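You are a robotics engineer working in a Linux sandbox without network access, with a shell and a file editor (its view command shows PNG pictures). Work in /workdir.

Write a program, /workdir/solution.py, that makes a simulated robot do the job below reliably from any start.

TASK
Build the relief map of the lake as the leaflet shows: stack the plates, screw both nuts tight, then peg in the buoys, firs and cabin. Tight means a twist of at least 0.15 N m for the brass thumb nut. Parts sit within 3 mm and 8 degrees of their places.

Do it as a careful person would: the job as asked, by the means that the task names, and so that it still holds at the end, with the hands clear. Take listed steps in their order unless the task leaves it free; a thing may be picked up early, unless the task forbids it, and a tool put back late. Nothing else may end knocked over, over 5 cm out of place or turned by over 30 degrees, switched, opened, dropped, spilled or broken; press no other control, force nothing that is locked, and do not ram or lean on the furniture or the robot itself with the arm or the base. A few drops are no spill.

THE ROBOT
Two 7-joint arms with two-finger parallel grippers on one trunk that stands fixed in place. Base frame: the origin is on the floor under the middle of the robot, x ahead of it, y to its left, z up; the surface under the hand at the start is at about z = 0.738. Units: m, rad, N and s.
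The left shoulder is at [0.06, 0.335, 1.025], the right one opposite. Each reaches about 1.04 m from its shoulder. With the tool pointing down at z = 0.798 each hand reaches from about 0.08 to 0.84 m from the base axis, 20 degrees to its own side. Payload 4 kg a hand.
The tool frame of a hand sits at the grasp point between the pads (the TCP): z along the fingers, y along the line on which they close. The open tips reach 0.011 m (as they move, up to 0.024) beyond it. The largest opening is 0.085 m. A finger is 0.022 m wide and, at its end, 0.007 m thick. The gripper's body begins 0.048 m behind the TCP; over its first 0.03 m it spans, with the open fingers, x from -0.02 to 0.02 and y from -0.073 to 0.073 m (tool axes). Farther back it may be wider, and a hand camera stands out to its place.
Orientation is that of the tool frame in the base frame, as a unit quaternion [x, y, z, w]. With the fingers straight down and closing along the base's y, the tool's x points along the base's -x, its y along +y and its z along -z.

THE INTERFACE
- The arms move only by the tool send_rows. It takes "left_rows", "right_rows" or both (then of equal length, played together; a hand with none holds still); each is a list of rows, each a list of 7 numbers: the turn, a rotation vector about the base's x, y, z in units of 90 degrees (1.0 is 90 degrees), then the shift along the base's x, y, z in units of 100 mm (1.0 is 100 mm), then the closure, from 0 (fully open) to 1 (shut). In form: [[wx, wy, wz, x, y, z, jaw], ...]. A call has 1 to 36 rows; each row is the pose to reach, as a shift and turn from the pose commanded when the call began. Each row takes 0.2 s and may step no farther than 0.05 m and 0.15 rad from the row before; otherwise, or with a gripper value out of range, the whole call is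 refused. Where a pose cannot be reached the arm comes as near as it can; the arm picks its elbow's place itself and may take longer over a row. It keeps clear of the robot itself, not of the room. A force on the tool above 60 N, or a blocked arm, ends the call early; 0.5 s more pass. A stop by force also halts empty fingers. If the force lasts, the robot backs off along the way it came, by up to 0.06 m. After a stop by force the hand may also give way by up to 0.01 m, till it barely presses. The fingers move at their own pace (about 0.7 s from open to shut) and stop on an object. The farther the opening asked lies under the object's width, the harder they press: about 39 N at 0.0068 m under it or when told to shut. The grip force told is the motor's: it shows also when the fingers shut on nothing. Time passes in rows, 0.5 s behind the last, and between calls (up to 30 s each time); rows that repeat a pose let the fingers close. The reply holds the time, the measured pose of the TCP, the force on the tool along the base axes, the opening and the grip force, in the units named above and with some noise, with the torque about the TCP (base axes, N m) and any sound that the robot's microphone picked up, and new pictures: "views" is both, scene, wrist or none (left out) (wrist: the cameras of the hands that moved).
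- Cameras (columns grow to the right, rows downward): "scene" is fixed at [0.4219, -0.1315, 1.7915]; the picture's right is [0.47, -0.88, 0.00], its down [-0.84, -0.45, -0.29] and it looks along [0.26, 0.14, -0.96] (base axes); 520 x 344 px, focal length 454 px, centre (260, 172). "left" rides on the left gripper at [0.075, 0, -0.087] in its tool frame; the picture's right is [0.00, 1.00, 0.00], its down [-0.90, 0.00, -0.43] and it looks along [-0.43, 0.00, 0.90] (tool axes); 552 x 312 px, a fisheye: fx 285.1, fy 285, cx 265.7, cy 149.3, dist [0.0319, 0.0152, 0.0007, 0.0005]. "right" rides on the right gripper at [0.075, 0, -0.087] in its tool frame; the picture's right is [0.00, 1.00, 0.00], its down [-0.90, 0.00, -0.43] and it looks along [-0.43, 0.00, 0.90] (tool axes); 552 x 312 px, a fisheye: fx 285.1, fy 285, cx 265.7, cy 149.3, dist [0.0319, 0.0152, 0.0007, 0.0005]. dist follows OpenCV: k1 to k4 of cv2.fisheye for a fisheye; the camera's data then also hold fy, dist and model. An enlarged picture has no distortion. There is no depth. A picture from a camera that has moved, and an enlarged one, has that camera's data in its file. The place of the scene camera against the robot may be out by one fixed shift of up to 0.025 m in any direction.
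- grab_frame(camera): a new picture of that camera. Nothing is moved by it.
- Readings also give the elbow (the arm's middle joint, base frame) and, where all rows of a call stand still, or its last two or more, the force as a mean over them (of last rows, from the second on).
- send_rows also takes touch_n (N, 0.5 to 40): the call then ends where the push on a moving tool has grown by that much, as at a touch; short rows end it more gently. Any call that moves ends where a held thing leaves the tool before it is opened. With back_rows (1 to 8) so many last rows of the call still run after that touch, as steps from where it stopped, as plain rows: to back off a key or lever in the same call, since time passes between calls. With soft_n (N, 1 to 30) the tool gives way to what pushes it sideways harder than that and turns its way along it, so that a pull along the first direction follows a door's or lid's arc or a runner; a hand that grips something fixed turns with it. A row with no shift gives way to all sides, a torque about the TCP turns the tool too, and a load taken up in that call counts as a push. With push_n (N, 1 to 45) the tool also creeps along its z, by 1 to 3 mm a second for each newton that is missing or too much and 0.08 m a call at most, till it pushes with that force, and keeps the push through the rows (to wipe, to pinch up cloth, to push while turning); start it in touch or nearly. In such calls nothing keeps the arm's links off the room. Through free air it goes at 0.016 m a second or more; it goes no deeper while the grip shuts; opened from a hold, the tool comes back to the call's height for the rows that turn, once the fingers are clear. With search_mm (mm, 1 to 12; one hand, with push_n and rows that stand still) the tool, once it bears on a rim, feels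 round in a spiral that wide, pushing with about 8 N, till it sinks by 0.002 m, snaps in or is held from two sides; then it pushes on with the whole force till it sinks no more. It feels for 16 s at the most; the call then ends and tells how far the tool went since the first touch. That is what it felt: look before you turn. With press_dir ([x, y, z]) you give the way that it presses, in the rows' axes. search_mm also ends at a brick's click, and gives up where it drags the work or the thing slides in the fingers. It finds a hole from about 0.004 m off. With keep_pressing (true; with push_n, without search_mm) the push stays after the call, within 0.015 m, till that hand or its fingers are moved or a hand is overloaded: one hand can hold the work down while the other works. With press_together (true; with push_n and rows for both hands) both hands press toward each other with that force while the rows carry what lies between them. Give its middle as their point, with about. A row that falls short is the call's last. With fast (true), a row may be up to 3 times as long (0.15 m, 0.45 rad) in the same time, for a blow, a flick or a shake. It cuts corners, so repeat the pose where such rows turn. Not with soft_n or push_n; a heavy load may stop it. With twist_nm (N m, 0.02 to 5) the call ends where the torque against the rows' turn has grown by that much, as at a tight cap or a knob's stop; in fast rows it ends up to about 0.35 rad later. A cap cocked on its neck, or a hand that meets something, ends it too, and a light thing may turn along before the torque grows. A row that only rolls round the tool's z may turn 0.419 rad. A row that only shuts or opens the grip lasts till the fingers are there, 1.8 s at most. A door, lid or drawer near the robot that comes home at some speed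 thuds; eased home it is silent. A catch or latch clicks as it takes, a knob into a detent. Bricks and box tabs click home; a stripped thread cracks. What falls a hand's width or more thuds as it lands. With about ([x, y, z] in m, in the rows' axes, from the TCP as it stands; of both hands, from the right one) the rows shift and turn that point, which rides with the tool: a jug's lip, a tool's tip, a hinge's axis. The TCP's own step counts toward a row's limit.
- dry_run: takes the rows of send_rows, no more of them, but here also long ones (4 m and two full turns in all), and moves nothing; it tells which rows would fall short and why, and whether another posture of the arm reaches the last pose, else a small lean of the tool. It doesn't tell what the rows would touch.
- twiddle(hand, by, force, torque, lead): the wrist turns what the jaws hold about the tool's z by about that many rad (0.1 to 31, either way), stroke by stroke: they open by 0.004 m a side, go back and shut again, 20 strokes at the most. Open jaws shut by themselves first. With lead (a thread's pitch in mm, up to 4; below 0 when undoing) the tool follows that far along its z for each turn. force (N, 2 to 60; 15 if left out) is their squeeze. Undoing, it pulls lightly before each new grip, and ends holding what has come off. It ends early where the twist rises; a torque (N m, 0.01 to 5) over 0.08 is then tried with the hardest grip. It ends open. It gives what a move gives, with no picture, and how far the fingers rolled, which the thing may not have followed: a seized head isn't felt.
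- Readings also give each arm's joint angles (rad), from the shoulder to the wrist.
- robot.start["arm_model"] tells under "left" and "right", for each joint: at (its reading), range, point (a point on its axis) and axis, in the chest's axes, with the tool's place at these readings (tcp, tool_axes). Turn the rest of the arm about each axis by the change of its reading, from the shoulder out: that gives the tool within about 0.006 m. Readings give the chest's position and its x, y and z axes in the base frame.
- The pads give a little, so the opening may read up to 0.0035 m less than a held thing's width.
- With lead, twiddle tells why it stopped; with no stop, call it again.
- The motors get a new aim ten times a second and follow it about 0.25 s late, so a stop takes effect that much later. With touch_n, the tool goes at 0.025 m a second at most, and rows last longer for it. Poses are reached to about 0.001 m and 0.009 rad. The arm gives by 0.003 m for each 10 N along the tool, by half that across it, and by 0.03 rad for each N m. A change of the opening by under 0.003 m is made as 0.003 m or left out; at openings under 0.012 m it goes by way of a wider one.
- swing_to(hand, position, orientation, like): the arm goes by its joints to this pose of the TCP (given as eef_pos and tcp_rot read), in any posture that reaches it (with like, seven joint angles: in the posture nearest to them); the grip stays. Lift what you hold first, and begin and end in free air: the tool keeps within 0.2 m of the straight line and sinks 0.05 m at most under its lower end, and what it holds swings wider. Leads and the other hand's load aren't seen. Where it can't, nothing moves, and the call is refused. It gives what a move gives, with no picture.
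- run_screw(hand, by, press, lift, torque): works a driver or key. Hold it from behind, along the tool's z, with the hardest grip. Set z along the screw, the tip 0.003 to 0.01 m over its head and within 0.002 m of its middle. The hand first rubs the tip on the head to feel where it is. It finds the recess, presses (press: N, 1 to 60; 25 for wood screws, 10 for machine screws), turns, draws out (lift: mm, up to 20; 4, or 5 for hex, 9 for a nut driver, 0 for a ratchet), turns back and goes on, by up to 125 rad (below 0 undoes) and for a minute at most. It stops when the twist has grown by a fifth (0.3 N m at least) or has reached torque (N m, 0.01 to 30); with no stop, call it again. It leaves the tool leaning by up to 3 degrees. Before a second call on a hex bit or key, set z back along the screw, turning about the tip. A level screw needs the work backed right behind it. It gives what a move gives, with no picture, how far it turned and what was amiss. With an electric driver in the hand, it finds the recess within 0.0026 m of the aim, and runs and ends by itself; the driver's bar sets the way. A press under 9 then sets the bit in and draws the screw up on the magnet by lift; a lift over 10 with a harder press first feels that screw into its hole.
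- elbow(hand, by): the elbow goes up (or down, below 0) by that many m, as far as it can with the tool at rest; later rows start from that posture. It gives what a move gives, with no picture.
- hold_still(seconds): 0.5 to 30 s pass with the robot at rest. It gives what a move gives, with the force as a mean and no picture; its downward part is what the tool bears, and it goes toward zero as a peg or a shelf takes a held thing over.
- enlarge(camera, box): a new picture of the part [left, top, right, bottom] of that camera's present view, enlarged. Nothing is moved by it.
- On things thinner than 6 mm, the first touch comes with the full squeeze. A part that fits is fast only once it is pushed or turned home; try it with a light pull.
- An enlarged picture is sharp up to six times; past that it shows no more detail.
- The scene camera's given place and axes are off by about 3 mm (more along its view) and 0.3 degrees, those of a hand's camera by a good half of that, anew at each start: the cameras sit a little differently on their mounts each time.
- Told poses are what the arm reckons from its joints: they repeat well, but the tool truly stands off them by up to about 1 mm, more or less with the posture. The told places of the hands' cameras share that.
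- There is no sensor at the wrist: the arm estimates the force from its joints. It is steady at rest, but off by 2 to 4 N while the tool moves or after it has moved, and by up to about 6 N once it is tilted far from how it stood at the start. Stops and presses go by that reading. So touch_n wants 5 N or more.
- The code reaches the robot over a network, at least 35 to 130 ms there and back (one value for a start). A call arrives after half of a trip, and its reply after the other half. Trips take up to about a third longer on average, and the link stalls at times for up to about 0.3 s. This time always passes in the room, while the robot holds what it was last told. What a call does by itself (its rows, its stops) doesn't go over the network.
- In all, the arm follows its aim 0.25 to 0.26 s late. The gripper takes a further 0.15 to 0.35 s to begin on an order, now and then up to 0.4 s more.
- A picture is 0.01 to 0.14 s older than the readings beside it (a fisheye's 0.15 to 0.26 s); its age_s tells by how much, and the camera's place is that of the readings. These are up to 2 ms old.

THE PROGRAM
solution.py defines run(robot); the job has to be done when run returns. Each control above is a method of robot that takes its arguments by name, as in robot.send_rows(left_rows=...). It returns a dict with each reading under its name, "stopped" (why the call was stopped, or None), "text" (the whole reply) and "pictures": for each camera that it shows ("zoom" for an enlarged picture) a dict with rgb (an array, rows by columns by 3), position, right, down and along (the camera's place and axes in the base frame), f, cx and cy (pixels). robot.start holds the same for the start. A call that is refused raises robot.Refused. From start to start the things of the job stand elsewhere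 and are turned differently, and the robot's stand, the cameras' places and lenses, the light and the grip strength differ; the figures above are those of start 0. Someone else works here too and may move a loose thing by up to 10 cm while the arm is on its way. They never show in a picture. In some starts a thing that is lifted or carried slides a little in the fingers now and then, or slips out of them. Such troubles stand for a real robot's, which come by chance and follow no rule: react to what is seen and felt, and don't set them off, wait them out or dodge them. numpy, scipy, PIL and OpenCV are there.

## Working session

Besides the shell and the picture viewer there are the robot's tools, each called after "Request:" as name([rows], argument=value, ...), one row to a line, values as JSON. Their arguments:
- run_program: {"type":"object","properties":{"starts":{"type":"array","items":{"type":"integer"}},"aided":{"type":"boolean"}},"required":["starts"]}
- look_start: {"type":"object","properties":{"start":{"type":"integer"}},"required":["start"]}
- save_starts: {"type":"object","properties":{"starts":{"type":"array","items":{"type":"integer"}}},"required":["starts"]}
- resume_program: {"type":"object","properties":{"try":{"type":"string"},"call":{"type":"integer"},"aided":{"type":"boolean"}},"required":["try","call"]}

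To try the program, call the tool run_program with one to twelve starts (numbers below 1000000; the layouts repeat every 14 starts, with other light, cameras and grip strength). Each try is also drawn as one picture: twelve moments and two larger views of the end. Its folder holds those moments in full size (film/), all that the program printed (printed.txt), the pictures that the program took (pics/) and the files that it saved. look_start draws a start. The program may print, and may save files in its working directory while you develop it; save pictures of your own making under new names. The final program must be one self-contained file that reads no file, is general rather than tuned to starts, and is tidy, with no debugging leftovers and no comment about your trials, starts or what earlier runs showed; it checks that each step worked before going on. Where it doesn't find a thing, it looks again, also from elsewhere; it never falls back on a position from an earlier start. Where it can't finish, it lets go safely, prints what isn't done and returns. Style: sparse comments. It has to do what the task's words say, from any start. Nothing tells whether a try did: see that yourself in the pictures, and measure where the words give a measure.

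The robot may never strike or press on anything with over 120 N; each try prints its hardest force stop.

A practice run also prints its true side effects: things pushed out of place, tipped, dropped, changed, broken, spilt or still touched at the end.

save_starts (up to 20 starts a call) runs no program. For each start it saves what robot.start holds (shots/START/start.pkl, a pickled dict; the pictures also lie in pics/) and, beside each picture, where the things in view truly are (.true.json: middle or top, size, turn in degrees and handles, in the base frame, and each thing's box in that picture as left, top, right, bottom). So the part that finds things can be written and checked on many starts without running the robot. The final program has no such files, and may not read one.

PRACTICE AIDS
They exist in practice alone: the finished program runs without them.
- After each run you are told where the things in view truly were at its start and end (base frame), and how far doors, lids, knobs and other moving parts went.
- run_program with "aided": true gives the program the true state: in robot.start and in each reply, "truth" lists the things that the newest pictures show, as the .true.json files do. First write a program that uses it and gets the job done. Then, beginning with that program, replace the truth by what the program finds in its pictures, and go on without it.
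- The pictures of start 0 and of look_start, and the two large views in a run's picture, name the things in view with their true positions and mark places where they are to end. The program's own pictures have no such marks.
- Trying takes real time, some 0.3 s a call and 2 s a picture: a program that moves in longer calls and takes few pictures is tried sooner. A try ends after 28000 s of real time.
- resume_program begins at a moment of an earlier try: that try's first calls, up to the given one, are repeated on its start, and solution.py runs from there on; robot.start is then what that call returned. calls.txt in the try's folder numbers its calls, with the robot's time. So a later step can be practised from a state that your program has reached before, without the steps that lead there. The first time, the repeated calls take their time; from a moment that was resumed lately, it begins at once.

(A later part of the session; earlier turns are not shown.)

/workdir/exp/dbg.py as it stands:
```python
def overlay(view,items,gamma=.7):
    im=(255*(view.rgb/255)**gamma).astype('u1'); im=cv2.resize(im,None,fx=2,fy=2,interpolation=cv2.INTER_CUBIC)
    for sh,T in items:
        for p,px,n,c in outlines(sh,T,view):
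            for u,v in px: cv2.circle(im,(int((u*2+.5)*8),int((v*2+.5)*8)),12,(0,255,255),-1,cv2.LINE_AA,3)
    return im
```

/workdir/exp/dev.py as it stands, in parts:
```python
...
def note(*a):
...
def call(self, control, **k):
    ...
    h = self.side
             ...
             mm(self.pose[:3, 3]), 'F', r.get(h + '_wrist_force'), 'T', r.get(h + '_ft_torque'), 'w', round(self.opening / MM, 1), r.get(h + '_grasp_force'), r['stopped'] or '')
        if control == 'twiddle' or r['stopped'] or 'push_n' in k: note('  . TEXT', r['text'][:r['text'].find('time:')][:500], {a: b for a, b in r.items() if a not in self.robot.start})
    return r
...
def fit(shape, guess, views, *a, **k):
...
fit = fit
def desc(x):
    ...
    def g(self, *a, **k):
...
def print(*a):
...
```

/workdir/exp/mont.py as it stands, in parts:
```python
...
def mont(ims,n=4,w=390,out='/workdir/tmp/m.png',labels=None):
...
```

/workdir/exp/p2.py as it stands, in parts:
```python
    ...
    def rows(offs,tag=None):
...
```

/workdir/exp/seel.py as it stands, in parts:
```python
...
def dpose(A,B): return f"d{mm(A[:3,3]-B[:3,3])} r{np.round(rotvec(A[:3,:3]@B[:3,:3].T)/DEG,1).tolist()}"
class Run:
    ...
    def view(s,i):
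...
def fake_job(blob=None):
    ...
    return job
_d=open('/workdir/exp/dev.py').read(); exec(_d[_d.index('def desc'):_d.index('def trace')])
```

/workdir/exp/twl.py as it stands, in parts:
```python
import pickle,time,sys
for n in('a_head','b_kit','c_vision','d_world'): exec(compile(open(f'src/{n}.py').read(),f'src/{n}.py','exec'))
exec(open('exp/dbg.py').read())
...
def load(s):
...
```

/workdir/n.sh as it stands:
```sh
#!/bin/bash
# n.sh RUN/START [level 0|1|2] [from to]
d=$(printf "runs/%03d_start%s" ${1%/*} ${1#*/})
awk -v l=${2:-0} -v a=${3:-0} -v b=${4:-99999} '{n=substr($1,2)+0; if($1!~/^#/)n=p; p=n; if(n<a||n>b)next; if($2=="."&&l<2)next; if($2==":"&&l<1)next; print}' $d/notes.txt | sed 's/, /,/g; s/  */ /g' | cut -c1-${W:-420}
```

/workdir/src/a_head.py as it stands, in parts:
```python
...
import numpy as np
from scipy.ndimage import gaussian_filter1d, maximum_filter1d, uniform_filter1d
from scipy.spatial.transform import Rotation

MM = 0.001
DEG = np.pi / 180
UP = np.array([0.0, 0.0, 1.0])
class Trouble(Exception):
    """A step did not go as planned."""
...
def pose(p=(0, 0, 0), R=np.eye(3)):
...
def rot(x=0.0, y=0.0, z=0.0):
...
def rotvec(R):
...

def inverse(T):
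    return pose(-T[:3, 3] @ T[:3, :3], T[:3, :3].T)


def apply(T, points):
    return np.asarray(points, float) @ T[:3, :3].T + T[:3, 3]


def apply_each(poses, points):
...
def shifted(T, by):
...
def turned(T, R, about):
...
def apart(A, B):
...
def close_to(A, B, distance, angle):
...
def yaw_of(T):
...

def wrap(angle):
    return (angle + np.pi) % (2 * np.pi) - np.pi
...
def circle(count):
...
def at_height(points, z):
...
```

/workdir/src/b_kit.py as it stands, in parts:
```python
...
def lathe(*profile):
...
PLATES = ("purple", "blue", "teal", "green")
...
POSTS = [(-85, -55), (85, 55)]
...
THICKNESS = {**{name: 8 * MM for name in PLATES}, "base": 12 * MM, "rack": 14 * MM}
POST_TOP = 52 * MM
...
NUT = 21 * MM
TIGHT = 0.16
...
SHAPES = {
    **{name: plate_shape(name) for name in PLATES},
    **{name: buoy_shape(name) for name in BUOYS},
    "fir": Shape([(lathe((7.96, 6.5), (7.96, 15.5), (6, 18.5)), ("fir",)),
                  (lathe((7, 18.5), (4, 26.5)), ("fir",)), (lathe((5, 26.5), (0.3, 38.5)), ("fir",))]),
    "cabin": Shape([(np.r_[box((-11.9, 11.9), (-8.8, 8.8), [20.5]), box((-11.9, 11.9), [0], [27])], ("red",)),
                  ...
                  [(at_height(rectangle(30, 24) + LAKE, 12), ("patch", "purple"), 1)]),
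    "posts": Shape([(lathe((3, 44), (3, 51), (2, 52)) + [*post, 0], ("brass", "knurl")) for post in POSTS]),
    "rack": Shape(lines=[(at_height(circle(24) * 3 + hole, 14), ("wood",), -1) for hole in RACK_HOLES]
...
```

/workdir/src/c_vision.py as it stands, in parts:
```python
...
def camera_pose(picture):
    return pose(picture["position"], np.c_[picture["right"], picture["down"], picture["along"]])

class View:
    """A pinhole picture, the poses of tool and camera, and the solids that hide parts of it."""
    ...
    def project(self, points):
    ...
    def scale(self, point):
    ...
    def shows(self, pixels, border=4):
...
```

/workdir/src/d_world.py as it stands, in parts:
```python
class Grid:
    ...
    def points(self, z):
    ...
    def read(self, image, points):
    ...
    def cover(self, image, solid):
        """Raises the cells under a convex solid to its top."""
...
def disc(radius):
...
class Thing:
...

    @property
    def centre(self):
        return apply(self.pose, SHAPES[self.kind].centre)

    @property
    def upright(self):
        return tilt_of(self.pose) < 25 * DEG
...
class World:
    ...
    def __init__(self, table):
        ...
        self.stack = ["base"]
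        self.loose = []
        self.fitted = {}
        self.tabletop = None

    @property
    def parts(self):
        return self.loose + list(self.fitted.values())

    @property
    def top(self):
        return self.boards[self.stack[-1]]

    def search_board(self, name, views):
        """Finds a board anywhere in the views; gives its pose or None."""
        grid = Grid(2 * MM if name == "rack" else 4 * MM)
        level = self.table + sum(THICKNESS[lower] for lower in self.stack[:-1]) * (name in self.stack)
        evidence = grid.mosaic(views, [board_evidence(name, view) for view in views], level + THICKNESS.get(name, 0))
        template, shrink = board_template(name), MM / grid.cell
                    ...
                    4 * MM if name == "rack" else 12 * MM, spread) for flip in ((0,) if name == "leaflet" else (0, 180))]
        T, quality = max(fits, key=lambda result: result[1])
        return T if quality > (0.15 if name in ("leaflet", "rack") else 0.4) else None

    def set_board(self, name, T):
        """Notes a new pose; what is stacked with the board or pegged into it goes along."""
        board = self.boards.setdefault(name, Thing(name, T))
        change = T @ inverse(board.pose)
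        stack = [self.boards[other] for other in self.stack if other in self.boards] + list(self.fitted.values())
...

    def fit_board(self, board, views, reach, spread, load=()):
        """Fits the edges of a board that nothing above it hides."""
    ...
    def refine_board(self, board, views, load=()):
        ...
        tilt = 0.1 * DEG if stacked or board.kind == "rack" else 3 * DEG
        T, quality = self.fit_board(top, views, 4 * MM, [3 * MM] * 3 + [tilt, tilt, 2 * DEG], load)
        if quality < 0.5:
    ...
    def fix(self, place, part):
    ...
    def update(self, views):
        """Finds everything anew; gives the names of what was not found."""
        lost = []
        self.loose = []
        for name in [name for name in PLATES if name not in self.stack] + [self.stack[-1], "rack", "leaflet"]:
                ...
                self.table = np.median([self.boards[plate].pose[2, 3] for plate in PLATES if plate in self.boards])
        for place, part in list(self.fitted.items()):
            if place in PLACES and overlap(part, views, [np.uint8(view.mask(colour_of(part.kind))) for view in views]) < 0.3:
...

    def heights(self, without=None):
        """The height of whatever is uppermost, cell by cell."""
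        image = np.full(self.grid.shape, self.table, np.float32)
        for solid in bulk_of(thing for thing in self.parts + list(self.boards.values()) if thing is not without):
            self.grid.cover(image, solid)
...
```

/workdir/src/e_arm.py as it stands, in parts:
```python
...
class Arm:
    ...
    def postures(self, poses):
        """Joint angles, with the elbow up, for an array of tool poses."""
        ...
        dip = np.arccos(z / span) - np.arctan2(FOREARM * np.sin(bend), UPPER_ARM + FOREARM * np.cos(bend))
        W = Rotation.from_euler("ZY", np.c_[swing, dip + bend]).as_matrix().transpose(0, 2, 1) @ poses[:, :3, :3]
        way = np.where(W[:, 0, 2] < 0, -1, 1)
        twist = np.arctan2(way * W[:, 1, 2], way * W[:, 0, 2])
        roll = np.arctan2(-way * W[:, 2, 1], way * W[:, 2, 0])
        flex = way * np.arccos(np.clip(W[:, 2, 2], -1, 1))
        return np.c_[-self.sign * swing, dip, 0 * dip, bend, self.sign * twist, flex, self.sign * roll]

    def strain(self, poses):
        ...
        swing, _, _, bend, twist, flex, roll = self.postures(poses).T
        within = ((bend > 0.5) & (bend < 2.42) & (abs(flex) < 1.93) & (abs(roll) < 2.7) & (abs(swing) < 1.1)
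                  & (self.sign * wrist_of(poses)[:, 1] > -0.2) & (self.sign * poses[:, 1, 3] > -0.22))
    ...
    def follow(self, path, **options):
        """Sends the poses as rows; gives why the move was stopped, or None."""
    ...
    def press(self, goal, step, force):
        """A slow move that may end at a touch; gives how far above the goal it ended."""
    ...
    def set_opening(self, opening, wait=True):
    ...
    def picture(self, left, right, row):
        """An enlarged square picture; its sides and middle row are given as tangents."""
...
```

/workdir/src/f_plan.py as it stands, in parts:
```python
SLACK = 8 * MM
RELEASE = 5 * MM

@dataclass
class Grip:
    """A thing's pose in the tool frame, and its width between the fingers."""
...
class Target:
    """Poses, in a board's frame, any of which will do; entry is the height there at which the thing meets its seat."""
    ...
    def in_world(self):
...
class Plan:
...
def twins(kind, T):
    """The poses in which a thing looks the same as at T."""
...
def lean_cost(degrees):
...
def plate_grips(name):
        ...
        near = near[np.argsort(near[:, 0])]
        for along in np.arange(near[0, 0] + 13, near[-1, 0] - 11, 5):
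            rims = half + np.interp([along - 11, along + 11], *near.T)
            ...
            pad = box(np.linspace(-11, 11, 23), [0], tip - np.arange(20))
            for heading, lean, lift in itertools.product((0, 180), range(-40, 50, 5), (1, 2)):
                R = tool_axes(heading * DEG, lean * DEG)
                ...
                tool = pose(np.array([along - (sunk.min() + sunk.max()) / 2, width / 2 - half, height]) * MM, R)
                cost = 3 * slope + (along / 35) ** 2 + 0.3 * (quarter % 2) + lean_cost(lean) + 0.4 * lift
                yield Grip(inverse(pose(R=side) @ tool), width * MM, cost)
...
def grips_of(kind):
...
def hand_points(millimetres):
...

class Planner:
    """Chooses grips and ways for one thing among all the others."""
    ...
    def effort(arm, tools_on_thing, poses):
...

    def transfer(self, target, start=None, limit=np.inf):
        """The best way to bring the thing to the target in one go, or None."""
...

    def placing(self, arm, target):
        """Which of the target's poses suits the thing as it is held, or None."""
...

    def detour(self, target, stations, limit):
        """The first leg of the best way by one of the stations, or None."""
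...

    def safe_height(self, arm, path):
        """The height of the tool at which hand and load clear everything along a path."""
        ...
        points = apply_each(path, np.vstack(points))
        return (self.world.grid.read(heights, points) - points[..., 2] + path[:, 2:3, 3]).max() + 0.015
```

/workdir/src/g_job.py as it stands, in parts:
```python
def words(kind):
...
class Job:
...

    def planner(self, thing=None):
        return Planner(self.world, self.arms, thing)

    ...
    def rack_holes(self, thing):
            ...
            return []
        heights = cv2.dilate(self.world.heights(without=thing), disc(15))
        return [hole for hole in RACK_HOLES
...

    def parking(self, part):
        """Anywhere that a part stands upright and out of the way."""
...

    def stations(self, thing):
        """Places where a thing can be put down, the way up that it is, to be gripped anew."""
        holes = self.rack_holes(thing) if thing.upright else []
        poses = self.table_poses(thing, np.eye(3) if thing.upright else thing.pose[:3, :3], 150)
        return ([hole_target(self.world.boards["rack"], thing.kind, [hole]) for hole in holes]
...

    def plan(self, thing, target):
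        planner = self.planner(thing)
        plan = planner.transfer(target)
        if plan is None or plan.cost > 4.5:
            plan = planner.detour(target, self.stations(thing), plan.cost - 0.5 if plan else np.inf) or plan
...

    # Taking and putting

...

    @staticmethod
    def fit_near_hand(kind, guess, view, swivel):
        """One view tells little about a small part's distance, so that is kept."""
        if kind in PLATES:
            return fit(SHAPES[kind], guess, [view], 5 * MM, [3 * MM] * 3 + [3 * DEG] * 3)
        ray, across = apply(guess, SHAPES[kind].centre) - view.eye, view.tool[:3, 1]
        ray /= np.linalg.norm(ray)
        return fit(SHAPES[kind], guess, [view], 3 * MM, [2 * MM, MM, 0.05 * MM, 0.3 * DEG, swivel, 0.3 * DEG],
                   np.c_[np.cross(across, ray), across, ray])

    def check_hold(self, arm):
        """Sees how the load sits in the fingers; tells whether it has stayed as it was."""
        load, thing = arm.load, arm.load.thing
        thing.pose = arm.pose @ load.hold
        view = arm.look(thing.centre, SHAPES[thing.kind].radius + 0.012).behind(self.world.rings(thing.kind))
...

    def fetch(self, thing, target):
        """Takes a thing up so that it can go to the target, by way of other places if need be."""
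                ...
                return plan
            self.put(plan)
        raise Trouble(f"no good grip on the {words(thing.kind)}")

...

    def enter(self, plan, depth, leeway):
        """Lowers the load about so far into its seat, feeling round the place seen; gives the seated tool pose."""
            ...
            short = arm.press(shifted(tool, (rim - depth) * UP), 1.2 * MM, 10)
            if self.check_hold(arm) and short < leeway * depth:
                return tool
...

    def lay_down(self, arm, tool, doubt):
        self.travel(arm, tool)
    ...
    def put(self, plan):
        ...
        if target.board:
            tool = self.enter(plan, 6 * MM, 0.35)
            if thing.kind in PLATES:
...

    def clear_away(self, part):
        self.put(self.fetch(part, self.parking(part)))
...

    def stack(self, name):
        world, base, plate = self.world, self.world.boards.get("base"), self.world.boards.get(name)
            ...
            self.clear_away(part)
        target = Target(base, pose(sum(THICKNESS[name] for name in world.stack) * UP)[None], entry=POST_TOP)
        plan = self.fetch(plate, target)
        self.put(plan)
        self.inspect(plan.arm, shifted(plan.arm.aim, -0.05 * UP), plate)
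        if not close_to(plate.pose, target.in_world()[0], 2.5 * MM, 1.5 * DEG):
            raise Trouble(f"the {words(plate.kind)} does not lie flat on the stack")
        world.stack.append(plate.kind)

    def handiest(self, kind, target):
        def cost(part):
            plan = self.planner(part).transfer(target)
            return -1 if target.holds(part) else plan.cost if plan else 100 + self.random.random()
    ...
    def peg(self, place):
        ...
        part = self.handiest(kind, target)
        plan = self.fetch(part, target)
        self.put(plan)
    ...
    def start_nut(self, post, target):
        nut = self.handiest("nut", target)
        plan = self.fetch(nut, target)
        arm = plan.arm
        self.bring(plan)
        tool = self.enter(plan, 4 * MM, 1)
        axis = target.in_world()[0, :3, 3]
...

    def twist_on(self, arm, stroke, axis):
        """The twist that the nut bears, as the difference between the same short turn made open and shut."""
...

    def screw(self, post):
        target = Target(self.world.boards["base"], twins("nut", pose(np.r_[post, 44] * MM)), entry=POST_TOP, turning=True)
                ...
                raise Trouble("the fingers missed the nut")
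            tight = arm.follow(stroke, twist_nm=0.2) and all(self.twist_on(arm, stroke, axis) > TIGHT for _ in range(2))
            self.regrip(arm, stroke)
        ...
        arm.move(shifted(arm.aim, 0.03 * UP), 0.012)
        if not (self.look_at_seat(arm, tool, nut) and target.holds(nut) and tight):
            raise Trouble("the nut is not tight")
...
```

View /workdir/tmp/m.png

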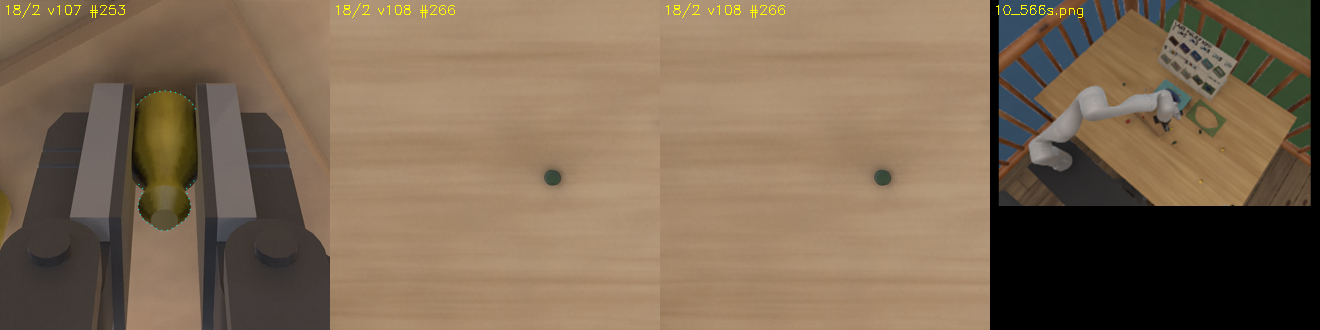

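```bash
cd /workdir && for s in 1 2 4 5 8 10 11; do echo $s $(grep -E "^#[0-9]+ +\. [lr] " runs/018_start$s/notes.txt | sed -E 's/^#[0-9]+ +\. ([lr]).* w ([0-9.]+) ([0-9]+).*/\1 \3/' | awk '$2>10' | sort | uniq -c | sort -rn | head -4 | awk '{print $2 $3}'); done; python3 - <<'E'
exec(open('/workdir/exp/seel.py').read())
fs=sorted(glob.glob('/workdir/runs/018_start2/film/*'))[9:]; ims=[cv2.imread(f)[...,::-1] for f in fs]; h,w=ims[0].shape[:2]; print(h,w)
mont([cv2.resize(im[int(h*.35):int(h*.35)+int(w*.28),int(w*.38):int(w*.66)],(400,400),interpolation=cv2.INTER_CUBIC) for im in ims],3,400,labels=[os.path.basename(f) for f in fs])
E
```

```text
1 l35 l36 r35 r36
2 l21 r22 l22 r21
4 l43 l44 l40 l42
5 l25 l26 r25 r26
8 l37 l38 r37 l36
10 l40 l41 r40 l39
11 r44 l44 l43 r45
400 640
```

View /workdir/tmp/m.png

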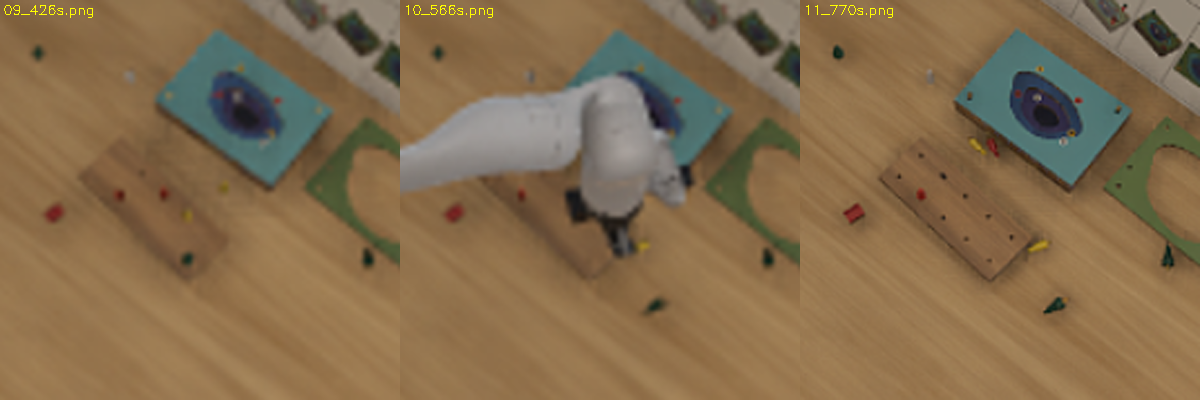

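```bash
cd /workdir && cat > exp/tz.py <<'E'
import re,sys,numpy as np
r,s=sys.argv[1].split('/'); o=[];b=[]
for l in open('/workdir/runs/%03d_start%s/notes.txt'%(int(r),s)):
    m=re.match(r'#(\d+) +\. ([lr]) rows(\d+) (\{.*?\})? *t .* T \[.*, (-?[\d.]+)\] w ([\d.]+) ([\d.]+) (.*)',l)
    if 'SCREW' in l: o.append('\n'+l.split()[0])
    if m and m[3]=='1':
        b.append(float(m[5]))
        if len(b)==16: o.append('%.2f'%(np.mean(b[10:])-np.mean(b[:8]))); b=[]
    elif m and m[4] and 'twist' in m[4]: o.append(('L' if 'left the' in m[8] else 'S')+m[8][15:17].strip() if m[8] else m[2])
print(' '.join(o))
E
python3 exp/tz.py 18/5; python3 exp/tz.py 18/10; ./n.sh 18/10 1 200 1000 | grep -E "seated|TAKE nut" | cut -c1-120; W=120 ./n.sh 18/11 1 150 174; W=140 ./n.sh 18/11 2 163 169 | grep rows;  ./n.sh 18/11 0 174 240 | cut -c1-120
```

```text
#267 r S19 0.01 l l l S15 -0.03 l l l S11 0.01 l l S28 -0.02 l S17 0.18 0.19 
#494 S13 l S20 0.09 l l S4 0.06 l l l l l l l l l l l S20 -0.01 l l S7 0.15 S4 0.16 l S6 0.20 0.13 S5 0.17 0.13 S16 0.20 0.16 l S4 0.15 S5 0.15 S6 0.12 S5 0.13 S5 0.20 0.18

#247 r l S5 0.13 l l l S7 -0.01 S5 -0.06 l S6 0.09 S7 0.00 l S4 0.10 S28 -0.03 l l S4 0.08 S6 -0.00 l S24 0.03 S3 0.27 0.18 
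#694 S3 0.24 0.24 
#815 S5 0.10 S3 0.15 S3 0.15 S4 0.14 S4 0.21 0.20 
#1040 l S4 0.16 S7 0.17 0.19 
#1191
#251 TAKE nut@[689,-452,745] [right c1.1 g0.3 w21 h15 l25 -> base [690,116] h28 l25]
#274 : fit 91 refine_seated nut [117,118] q1.00 d[0.1,-0.4,-1.2] r[0.0,0.0,-0.4]
#279 : fit 93 refine_seated nut [119,120] q1.00 d[0.2,-0.0,-0.3] r[-0.0,0.0,-0.7]
#630 : fit 95 refine_seated nut [121,122] q0.76 d[0.8,-0.6,-1.8] r[-0.0,-0.0,0.4]
#698 : fit 107 refine_seated nut [159,160] q0.99 d[-1.8,-0.3,-3.6] r[0.0,-0.0,0.8]
#753 : fit 109 refine_seated nut [161,162] q0.98 d[-0.2,-0.0,-0.2] r[-0.0,0.0,0.7]
#819 : fit 121 refine_seated nut [199,200] q0.99 d[-0.0,0.0,-0.1] r[-0.0,-0.0,0.5]
#978 : fit 123 refine_seated nut [201,202] q0.99 d[-0.0,0.1,-0.1] r[0.0,-0.0,0.3]
#150 : fit 50 fit_board teal [62,63] q0.90 d[-0.2,0.2,0.1] r[0.2,-0.1,0.1]
#150 TAKE teal@[492,258,735] [left c1.8 g1.1 w27 h14 l-10 -> base [683,18] h91 l-10]
#154 : fit 51 fit_near_hand teal [64] q0.93 d[0.4,-0.0,0.0] r[-0.2,-0.0,0.0]
#161 : fit 52 fit_near_hand teal [67] q0.93 d[0.1,-0.6,-1.4] r[1.3,0.9,-0.5]
#161 : fit 53 fit_board blue [65,66] q0.95 d[0.5,-1.6,-0.7] r[0.0,-0.0,-0.1]
#161 : fit 54 fit_board posts [65,66] q0.33 d[0.6,-0.3,-0.0] r[-0.0,-0.0,-0.1]
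#164 : fit 55 fit_near_hand teal [68] q0.94 d[-0.0,0.1,-0.0] r[0.1,0.0,0.0]
#165 press 0.0012 10 = 0.0003 0s
#166 : fit 56 fit_near_hand teal [69] q0.95 d[-0.0,0.2,-0.0] r[-0.0,0.0,0.1]
#167 press 0.0030 12 = 0.0168 0s
#173 : fit 57 fit_board teal [70,71] q0.14 d[0.8,-0.6,1.2] r[-0.2,1.0,0.3]
#173 TROUBLE the teal board is not where it was
#173 RECOVER
#163 . l rows10 {'touch_n': 12} t 327.4 [683.2,16.7,819.5] F [-3.2,-1.7,-1.3] T [0.28,-0.43,0.17] w 27.3 44.4 
#165 . l rows13 {'touch_n': 10} t 330.8 [683.6,17.3,810.3] F [-2.2,-0.4,0.4] T [0.13,-0.25,-0.08] w 27.3 44.4 
#167 . l rows11 {'touch_n': 12} t 333.0 [683.8,17.1,808.8] F [-2.9,-0.5,1.8] T [0.27,-0.39,0.04] w 27.3 44.8 stopped in row 6 (left hand): t
#168 . l rows2 t 334.2 [683.7,17.2,808.4] F [-1.6,0.1,0.7] T [-0.06,-0.37,-0.06] w 32.3 0.1 
#169 . l rows11 t 337.0 [683.6,17.4,859.0] F [-2.3,-1.5,0.2] T [0.3,-0.27,-0.16] w 32.3 0.0 
#235 survey = (teal,blue) 34s
#235 world 0.7347 purple@[739,27,750] blue@[740,27,758] teal@[740,25,764] green@[732,-240,736] base@[739,26,737] rack@[5
#235 STACK teal
#235 plan teal@[740,25,764] = [left c1.8 g1.2 w29 h-89 l10 -> base [684,27] h-89 l10] 0s
#239 TROUBLE the teal board is not where it was
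#239 RECOVER
```

```bash
cd /workdir && python3 exp/vw.py 4 330 18/11:65,69,70,71; python3 - <<'E'
exec(open('/workdir/exp/seel.py').read())
r=Run('18/11'); name,g,T,vs,a,k=r.L['fits'][57]
for dz in (0.008,.017):
  N,q=fit(SHAPES['teal'],shifted(g,dz*UP),[r.view(v) for v in vs],.012,[.02]*3+[.2]*3); print(q,dpose(N,g))
print(np.round(g[:3,:3]@g[:3,:3].T,4))
E
```

```text
0.6199186991869918 d[-0.4, 0.1, 15.4] r[-0.3, -0.4, 0.1]
0.6300813008130082 d[-0.4, 0.1, 15.5] r[-0.4, -0.3, 0.0]
[[ 1. -0. -0.]
 [-0.  1. -0.]
 [-0. -0.  1.]]
```

View /workdir/tmp/m.png

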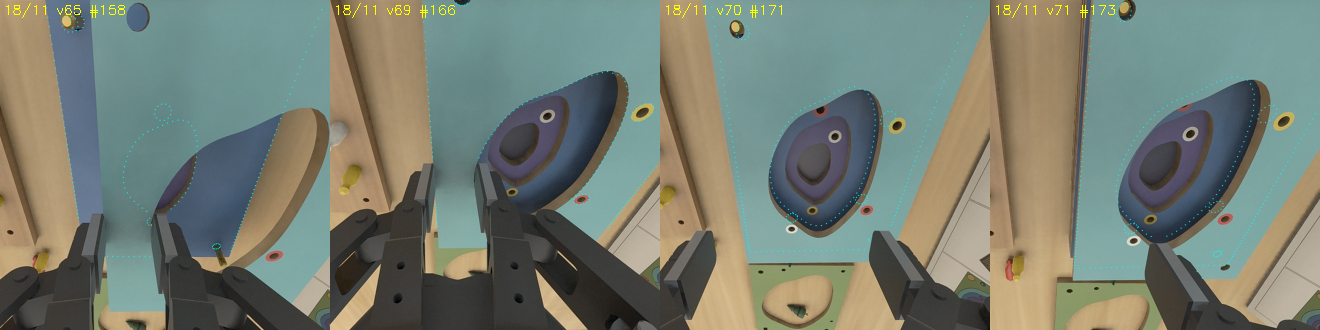

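```bash
cd /workdir && python3 - <<'E'
exec(open('/workdir/exp/seel.py').read())
c=[]
for R in ('18/11','18/1','18/10','18/5'):
    r=Run(R)
    for name,g,T,vs,a,k in r.L['fits'][:70]:
        if name in('posts','base') and len(vs)==2:
            for j in range(vs[0],vs[0]+8):
                P,aa,_=r.L['views'][j]; v=View(dict(P,rgb=np.zeros((552,552,3))),*aa)
                for p in POSTS:
                    X=apply(T,np.r_[p,44]*MM); d=X-v.eye
                    if v.shows(v.project(X),30) and j-vs[0] in(0,1,5,6): c.append((v.scale(X)*np.hypot(*d[:2])/np.linalg.norm(d),R,j,X))
c.sort(key=lambda x:-x[0]); ims=[]
for s,R,j,X in c[:8]:
    v=Run(R).view(j); k=v.scale(X)*MM; u=v.project(X); Z=320/(26*k); M=np.array([[Z,0,160-Z*u[0]],[0,Z,160-Z*u[1]]])
    im=cv2.warpAffine((255*(v.rgb/255)**.7).astype('u1'),M,(320,320),flags=cv2.INTER_CUBIC)
    for rr,z in((3,44),(3,52)):
        for q in v.project(X+at_height(circle(12)*rr,z-44)*MM): cv2.circle(im,tuple((M@[*q,1]).astype(int)),1,(255,0,255),-1)
    ims.append(im)
mont(ims,4,320)
E
```

```text
(no output)
```

View /workdir/tmp/m.png

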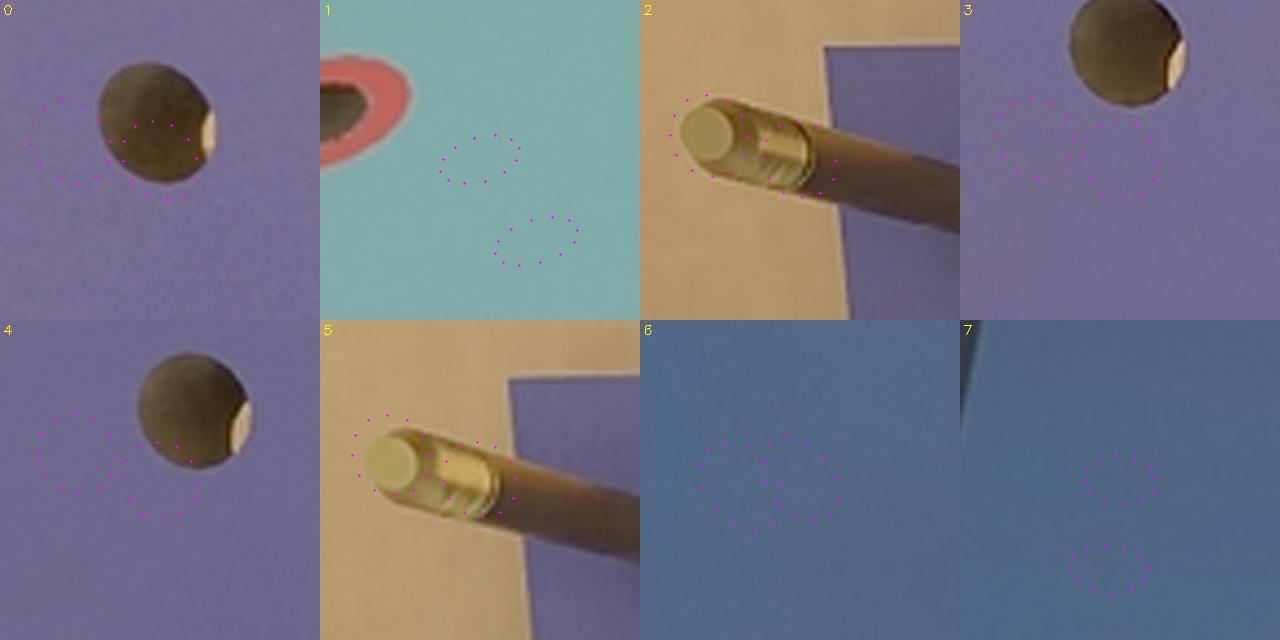

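```bash
cd /workdir
python3 - <<'E'
def edit(n,*pairs):
    p=f'/workdir/src/{n}.py'; s=open(p).read()
    for a,b in pairs:
        if isinstance(a,tuple): i=s.index(a[0]); j=s.index(a[1],i); s=s[:i]+b+s[j:]
        else:
            assert s.count(a)==1,(n,a,s.count(a)); s=s.replace(a,b)
    open(p,'w').write(s)
import inspect
open('/workdir/exp/ed.py','w').write('''def edit(n,*pairs):
    """pairs: (old,new) or ((from,upto),new)"""
    p=f'/workdir/src/{n}.py'; s=open(p).read()
    for a,b in pairs:
        if isinstance(a,tuple): i=s.index(a[0]); j=s.index(a[1],i); s=s[:i]+b+s[j:]
        else:
            assert s.count(a)==1,(n,a,s.count(a)); s=s.replace(a,b)
    open(p,'w').write(s)
''')
edit('a_head',(('def inverse(T)','def apply(T'),''),('from scipy.ndimage','from numpy.linalg import inv as inverse\nfrom scipy.ndimage'),
('def wrap(angle)','def levelled(T):\n    return pose(T[:3, 3], rot(z=yaw_of(T)))\n\n\ndef wrap(angle)'))
edit('b_kit',('lathe((3, 44), (3, 51), (2, 52))','lathe((2.9, 45), (2.9, 50.7), (1.9, 51.7))'))
edit('c_vision',('''    return pose(picture["position"], np.c_[picture["right"], picture["down"], picture["along"]])''',
'''    return pose(picture["position"], rot(*rotvec(np.c_[picture["right"], picture["down"], picture["along"]])))'''))
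edit('e_arm',('''        W = Rotation.from_euler("ZY", np.c_[swing, dip + bend]).as_matrix().transpose(0, 2, 1) @ poses[:, :3, :3]
        way = np.where(W[:, 0, 2] < 0, -1, 1)
        twist = np.arctan2(way * W[:, 1, 2], way * W[:, 0, 2])
        roll = np.arctan2(-way * W[:, 2, 1], way * W[:, 2, 0])
        flex = way * np.arccos(np.clip(W[:, 2, 2], -1, 1))
''','''        ahead, left, up = poses[:, :3, :3].transpose(1, 2, 0)
        out, side = np.cos(swing) * ahead + np.sin(swing) * left, np.cos(swing) * left - np.sin(swing) * ahead
        pitch = dip + bend
        under, along = np.cos(pitch) * out - np.sin(pitch) * up, np.sin(pitch) * out + np.cos(pitch) * up
        way = np.where(under[2] < 0, -1, 1)
        twist = np.arctan2(way * side[2], way * under[2])
        roll = np.arctan2(-way * along[1], way * along[0])
        flex = way * np.arccos(np.clip(along[2], -1, 1))
'''),('(bend > 0.5)','(bend > 0.36)'),
('''    @property
    def joints(self):''','''    @property
    def squeeze(self):
        return self.readings[self.side + "_grasp_force"]

    @property
    def joints(self):'''))
edit('d_world',
('''    def search_board(self, name, views):
        """Finds a board anywhere in the views; gives its pose or None."""''','''    @property
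    def next_seat(self):
        return self.boards["base"].pose @ pose(sum(THICKNESS[name] for name in self.stack) * UP)

    def search_board(self, name, views, level):
        """Finds a board anywhere in the views; gives its pose and how well it fits."""'''),
('''        level = self.table + sum(THICKNESS[lower] for lower in self.stack[:-1]) * (name in self.stack)
''',''),
(('        T, quality = max(fits','    def set_board'),'''        return max(fits, key=lambda result: result[1])

    def find_board(self, name, views):
        """Looks for a board where it was, then anywhere; tells whether it was found."""
        fits, level = [], self.table
        if name in self.boards:
            lift, tilt = (3 * MM, DEG) if name not in self.stack else (0.3 * MM, 0.1 * DEG)
            fits.append(self.fit_board(self.boards[name], views, 5 * MM, [3 * MM, 3 * MM, lift, tilt, tilt, DEG]))
        if name in self.stack:
            level += 2 * MM + sum(THICKNESS[lower] for lower in self.stack[:-1])
        for raised in (0, 0.02, 0.045) if name in PLATES and name not in self.stack else (0,):
            if all(quality < 0.7 for _, quality in fits):
                fits.append(self.search_board(name, views, level + raised))
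        T, quality = max(fits, key=lambda result: result[1])
        found = quality > (0.15 if name in ("leaflet", "rack") else 0.4)
        if found:
            self.set_board(name, T)
        return found

'''),
('''        change = T @ inverse(board.pose)''','''        change = (levelled(T) if name in self.stack or name == "rack" else T) @ inverse(board.pose)'''),
('''    def fit_board(self, board''','''    def add_to_stack(self, plate):
        plate.pose = levelled(plate.pose)
        plate.pose[2, 3] = self.next_seat[2, 3]
        self.stack.append(plate.kind)

    def fit_board(self, board'''),
('self.fit_board(top, views, 4 * MM,','self.fit_board(top, views, (4 if top.kind == "rack" else 6) * MM,'),
(('        lost = []\n','        for place, part in list('),'''        self.loose = []
        lost = [name for name in PLATES if name not in self.stack and not self.find_board(name, views)]
        plates = [self.boards[name] for name in PLATES if name not in self.stack + lost]
        if plates and "base" not in self.boards:
            self.table = np.median([plate.pose[2, 3] for plate in plates])
        covering = [plate for plate in plates if "base" in self.boards and apart(plate.pose, self.next_seat)[0] < 0.09]
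        for plate in covering:
            if close_to(plate.pose, self.next_seat, 4 * MM, 2.5 * DEG):
                self.add_to_stack(plate)
        lost += [name for name in self.stack[-1:] * (not covering) + ["rack", "leaflet"] if not self.find_board(name, views)]
'''),
('def heights(self, without=None)','def heights(self, without=())'),('if thing is not without)','if thing not in without)'))
edit('f_plan',('@dataclass\nclass Target','@dataclass(eq=False)\nclass Target'),
('near[-1, 0] - 11, 5)','near[-1, 0] - 11, 2)'),('range(-40, 50, 5), (1, 2)','range(-20, 25, 5), (1, 2)'),
('cost = 3 * slope + (along / 35) ** 2 + 0.3 * (quarter % 2) + lean_cost(lean) + 0.4 * lift',
 'cost = 12 * slope + (along / 45) ** 2 + 4 * (quarter % 2) + (lean / 12) ** 4 + 0.5 * (lift - 1)'),
(('class Planner:','    @staticmethod\n    def padded'),'''class Access:
    """What it costs an arm to hold a thing at a target, grip by grip; crowding is added on demand."""

    def __init__(self, planner, arm, target):
        self.planner, self.poses = planner, target.in_world()
        self.grips, self.tools = grips_of(planner.thing.kind)
        self.maps = planner.round_source if target is planner.here else planner.round_goal
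        self.gap = RELEASE if target.board else SLACK
        self.costs = planner.effort(arm, self.tools, self.poses) + target.costs
        if target.turning:
            self.costs = maximum_filter1d(self.costs, 7, axis=1, mode="wrap")
        self.bounds, self.choices = self.costs.min(1, initial=np.inf), {}

    def settle(self, index):
        if index not in self.choices:
            width = self.grips[index].width
            self.bounds[index], self.choices[index] = self.planner.cheapest(
                self.maps, self.poses @ self.tools[index], self.costs[index], [width, width + self.gap])
        return self.bounds[index]


class Planner:
    """Chooses grips and ways for one thing among all the others."""

    def __init__(self, world, arms, thing=None, ignored=()):
        self.world, self.arms, self.thing = world, arms, thing
        self.heights = world.heights(without=[thing, *ignored])
        self.here = thing and Target(None, twins(thing.kind, thing.pose))
        self.access = cache(lambda arm, target: Access(self, arm, target))

'''),
(('    def transfer(self','    def placing('),'''    def transfer(self, targets, start=None, limit=np.inf):
        """The best way to bring the thing to one of the targets in one go, or None."""
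        grips, tools = grips_of(self.thing.kind)
        best = None
        for target, arm in itertools.product(targets, self.arms):
            taking, placing = self.access(arm, start or self.here), self.access(arm, target)
            bounds = taking.bounds + placing.bounds + [grip.cost for grip in grips]
            for index in np.argsort(bounds):
                if bounds[index] >= limit:
                    break
                first, second = (placing, taking) if start else (taking, placing)
                cost = grips[index].cost + first.settle(index)
                if cost + second.bounds[index] < limit and cost + second.settle(index) < limit:
                    limit = cost + second.bounds[index]
                    best = Plan(limit, arm, grips[index], taking.poses[taking.choices[index]] @ tools[index],
                                target, placing.choices[index])
        return best

    def blockers(self, plan, parts):
        """The parts that the hand would come too near."""
        tools = np.array([plan.source, plan.target.in_world()[plan.choice] @ inverse(plan.grip.hold)])
        hand = apply_each(tools, np.vstack(hand_points(round((plan.grip.width + SLACK) / MM)))).reshape(-1, 3)
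        return [part for part in parts if cdist(np.vstack(part.bulk), hand).min() < 8 * MM]

'''),
(('    def detour(self','    def safe_height'),'''    def detour(self, targets, stations, limit):
        """The first leg of the best way by one of the stations, or None."""
        best, found = None, 0
        for station in stations:
            first = self.transfer([station], limit=limit - 0.3)
            second = first and self.transfer(targets, station, limit - first.cost)
            if second:
                first.cost += second.cost
                best, limit = first, first.cost
            found += best is not None
            if found > 40:
                break
        return best

'''),
('''        return (self.world.grid.read(heights, points) - points[..., 2] + path[:, 2:3, 3]).max() + 0.015''',
'''        return min((self.world.grid.read(heights, points) - points[..., 2] + path[:, 2:3, 3]).max() + 0.015, 1.15)'''))
edit('a_head',('from scipy.spatial.transform','from scipy.spatial.distance import cdist\nfrom scipy.spatial.transform'))
edit('g_job',('''    def planner(self, thing=None):
        return Planner(self.world, self.arms, thing)''','''    def planner(self, thing=None, ignored=()):
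        return Planner(self.world, self.arms, thing, ignored)'''),
('heights(without=thing)','heights(without=[thing])'),
(('    def parking(self','    def stations'),'''    def parkings(self, part):
        """Anywhere that a part stands upright and out of the way; a peg stands safest in the rack."""
        holes = self.rack_holes(part)
        table = Target(None, self.table_poses(part, np.eye(3), 400), 2.0 * bool(holes))
        return [hole_target(self.world.boards["rack"], part.kind, holes), table] if holes else [table]

'''),
('thing.pose[:3, :3], 150)','thing.pose[:3, :3], 200)'),
(('    def plan(self','    # Taking and putting'),'''    def plan(self, thing, targets, ignored=()):
        planner = self.planner(thing, ignored)
        plan = planner.transfer(targets)
        if plan is None or plan.cost > 3.5:
            return planner.detour(targets, self.stations(thing), plan.cost - 0.3 if plan else np.inf) or plan
        return plan

    def make_room(self, thing, targets, waiting):
        """Gives a plan, after clearing away the parts that would spoil it."""
        plan = self.plan(thing, targets)
        if plan is None or plan.cost > 3:
            others = [part for part in self.world.loose if part not in (thing, *waiting)]
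            ideal = self.plan(thing, targets, others)
            if ideal and (plan is None or (ideal.cost < plan.cost - 1.2 and not self.failures % 2)):
                for part in self.planner(thing).blockers(ideal, others):
                    self.clear_away(part, (thing, *waiting))
                plan = self.plan(thing, targets)
        if plan is None:
            raise Trouble(f"there is no way to grip the {words(thing.kind)}")
        return plan

'''),
(('    def fetch(self','            self.put(plan)\n        raise'),'''    def fetch(self, thing, targets, waiting=()):
        """Takes a thing up so that it can go to one of the targets, by way of other places if need be."""
        for _ in range(4):
            plan = self.make_room(thing, targets, waiting)
            self.inspect(plan.arm, plan.source, thing)
            plan = self.planner(thing).transfer([plan.target], limit=plan.cost + 1.5)
            if plan is None:
                continue
            self.take(thing, plan)
            if plan.target in targets:
                return plan
'''),
('''            if self.check_hold(arm) and short < leeway * depth:''','''            if load.thing.kind in PLATES and leeway < short < depth - 4 * MM:
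                short = self.wiggle(arm, goal[:3, 3], short)
            if self.check_hold(arm) and short < min(leeway, 0.35 * depth) + 3 * MM * target.turning:'''),
('''    def lay_down(self''','''    @staticmethod
    def wiggle(arm, middle, short):
        """Eases a plate over the step where stud meets post; gives how much of the way is still left."""
        start = arm.aim
        for reach in (0.9 * MM, 1.3 * MM):
            arm.follow([shifted(turned(start, rot(z=6 * reach * np.sin(7 * phase)), middle),
                                np.r_[reach * np.sin(5 * phase) * np.array([np.cos(phase), np.sin(phase)]), -0.7 * MM])
                        for phase in np.linspace(0, np.pi, 36)], touch_n=14)
            left = arm.press(shifted(start, -short * UP), 1.2 * MM, 8)
            if left < 1.5 * MM:
                break
        return left

    def lay_down(self'''),
('def enter(self, plan, depth, leeway):','def enter(self, plan, depth):'),
('load.thing.kind in PLATES and leeway < short','load.thing.kind in PLATES and 1.5 * MM < short'),
('short < min(leeway, 0.35 * depth) + 3 * MM * target.turning','short < (4 if target.turning else 1.5) * MM'),
('self.enter(plan, 6 * MM, 0.35)','self.enter(plan, (12 if thing.kind in PLATES else 6) * MM)'),('self.enter(plan, 4 * MM, 1)','self.enter(plan, 4 * MM)'),
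(('    def clear_away(self','    def stack(self'),'''    def clear_away(self, part, waiting=()):
        self.put(self.fetch(part, self.parkings(part), waiting))

    def in_the_way(self, plate):
        """The loose parts that lie on a plate or the base, or stand by them."""
        grid = self.world.grid
        image = np.zeros(grid.shape, np.float32)
        for solid in plate.bulk + self.world.boards["base"].bulk:
            grid.cover(image, solid)
        under, near = cv2.erode(image, disc(2)), cv2.dilate(image, disc(5))
        return [part for part in self.world.loose if grid.read(near if part.upright else under, np.vstack(part.bulk)).any()]

'''),
('Target(base, pose(sum(THICKNESS[name] for name in world.stack) * UP)[None], entry=POST_TOP)','Target(base, inverse(base.pose) @ world.next_seat[None], entry=POST_TOP)'),
('self.fetch(plate, target)','self.fetch(plate, [target])'),('self.fetch(part, target)','self.fetch(part, [target])'),('self.fetch(nut, target)','self.fetch(nut, [target])'),
('close_to(plate.pose, target.in_world()[0], 2.5 * MM, 1.5 * DEG)','close_to(plate.pose, world.next_seat, 4 * MM, 2.5 * DEG)'),
('world.stack.append(plate.kind)','world.add_to_stack(plate)'),
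('self.planner(part).transfer(target)','self.planner(part).transfer([target])'),('planner.transfer(target)\n','planner.transfer([target])\n'),
(('    def twist_on(self','    def screw('),'''    def is_tight(self, arm, stroke, axis):
        """Weighs the twist in short turns against the same turns made with open fingers."""
        twists = {NUT + SLACK: [], 0: []}
        for _ in range(5):
            for opening, readings in twists.items():
                self.regrip(arm, stroke)
                arm.set_opening(opening)
                for step in range(1, 7):
                    arm.follow([turned(stroke[0], rot(z=-0.05 * step), axis)])
                    readings.append(arm.twist)
            # The pads creep, so a weak grip has lost part of its twist when it is read.
            if np.mean(twists[0]) - np.mean(twists[NUT + SLACK]) < np.clip(0.005 * arm.squeeze, 0.1, TIGHT):
                return False
        return True

'''),
('tight = arm.follow(stroke, twist_nm=0.2) and all(self.twist_on(arm, stroke, axis) > TIGHT for _ in range(2))',
 'tight = arm.follow(stroke, twist_nm=0.08 + 0.0035 * arm.squeeze) and self.is_tight(arm, stroke, axis)'),
('''        if not (self.look_at_seat(arm, tool, nut) and target''','''        nut.pose[2, 3] = axis[2]
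        if not (self.look_at_seat(arm, tool, nut) and target'''))
p='/workdir/exp/dev.py'; s=open(p).read()
s=s.replace("        if control == 'twiddle' or r['stopped']","""        dj = self.joints - self.postures(self.pose[None])[0]
        if abs(dj).max() > .9 or control == 'swing_to': note('  . JOINTS', self.joints.round(1).tolist(), dj.round(1).tolist())
        snd = {a: b for a, b in r.items() if 'sound' in a or 'heard' in a or 'thud' in str(b)[:200]}
        if snd: note('SOUND', str(snd)[:150])
        if control == 'twiddle' or r['stopped']""")
open(p,'w').write(s)
E
cat > exp/dry.py <<'E'
"""dry.py RUN/START:state ... : plans the whole job without a robot"""
exec(open('/workdir/exp/seel.py').read())
out=[]
def take(s,thing,plan): plan.arm.load=Grip(plan.grip.hold,plan.grip.width,thing=thing); (out.append(desc(thing)+desc(plan)) if plan.cost>LIM or (thing.kind in PLATES and LIM<3) or not thing.upright else out.append('.'))
def put(s,plan):
    t=plan.target; th=plan.arm.load.thing; th.pose=t.in_world()[plan.choice].copy(); plan.arm.load=None
    if t.board: th.pose[2,3]=t.in_world()[0][2,3]
def screw(s,post):
    t=Target(s.world.boards['base'],twins('nut',pose(np.r_[post,44]*MM)),entry=POST_TOP,turning=True); n=s.handiest('nut',t); s.put(s.fetch(n,[t])); s.world.fix(post,n); s.tight.add(post)
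Job.take,Job.put,Job.screw=take,put,screw; Job.inspect=lambda *a:None; Job.look_at_seat=lambda *a:True; Arm.aim=np.eye(4); LIM=float(os.environ.get('LIM',2.6))
for a in sys.argv[1:]:
    R,st=a.split(':'); job=fake_job(Run(R).L['states'][int(st)][1]); out.clear(); t0=time.time()
    for _,step,what in job.steps_left():
        try: step(what)
        except Trouble as e: out.append(f'TROUBLE {what} {e}')
    print('==',a,round(time.time()-t0),'s',' '.join(out).replace(', ',','))
E
(LIM=3 python3 exp/dry.py 18/2:1 > tmp/d1.txt 2>&1 &  LIM=3 python3 exp/dry.py 18/8:1 > tmp/d2.txt 2>&1; wait); cat tmp/d1.txt tmp/d2.txt
```

```text
== 18/2:1 78 s . . TROUBLE purple there is no way to grip the purple plate . TROUBLE blue there is no way to grip the blue plate TROUBLE teal there is no way to grip the teal plate . TROUBLE green there is no way to grip the green plate . . . . . . . . . . fir@[656,-155,756]tilt105[right c0.6 g0.5 w16 h40 l-5 -> table [378,-95] h25 l-5] fir@[370,-99,756]tilt105[right c5.1 g1.8 w16 h25 l-45 -> table [699,-330] h0 l60] . .bash:  4457 Killed                     LIM=3 python3 exp/dry.py 18/8:1 > tmp/d2.txt 2>&1
```

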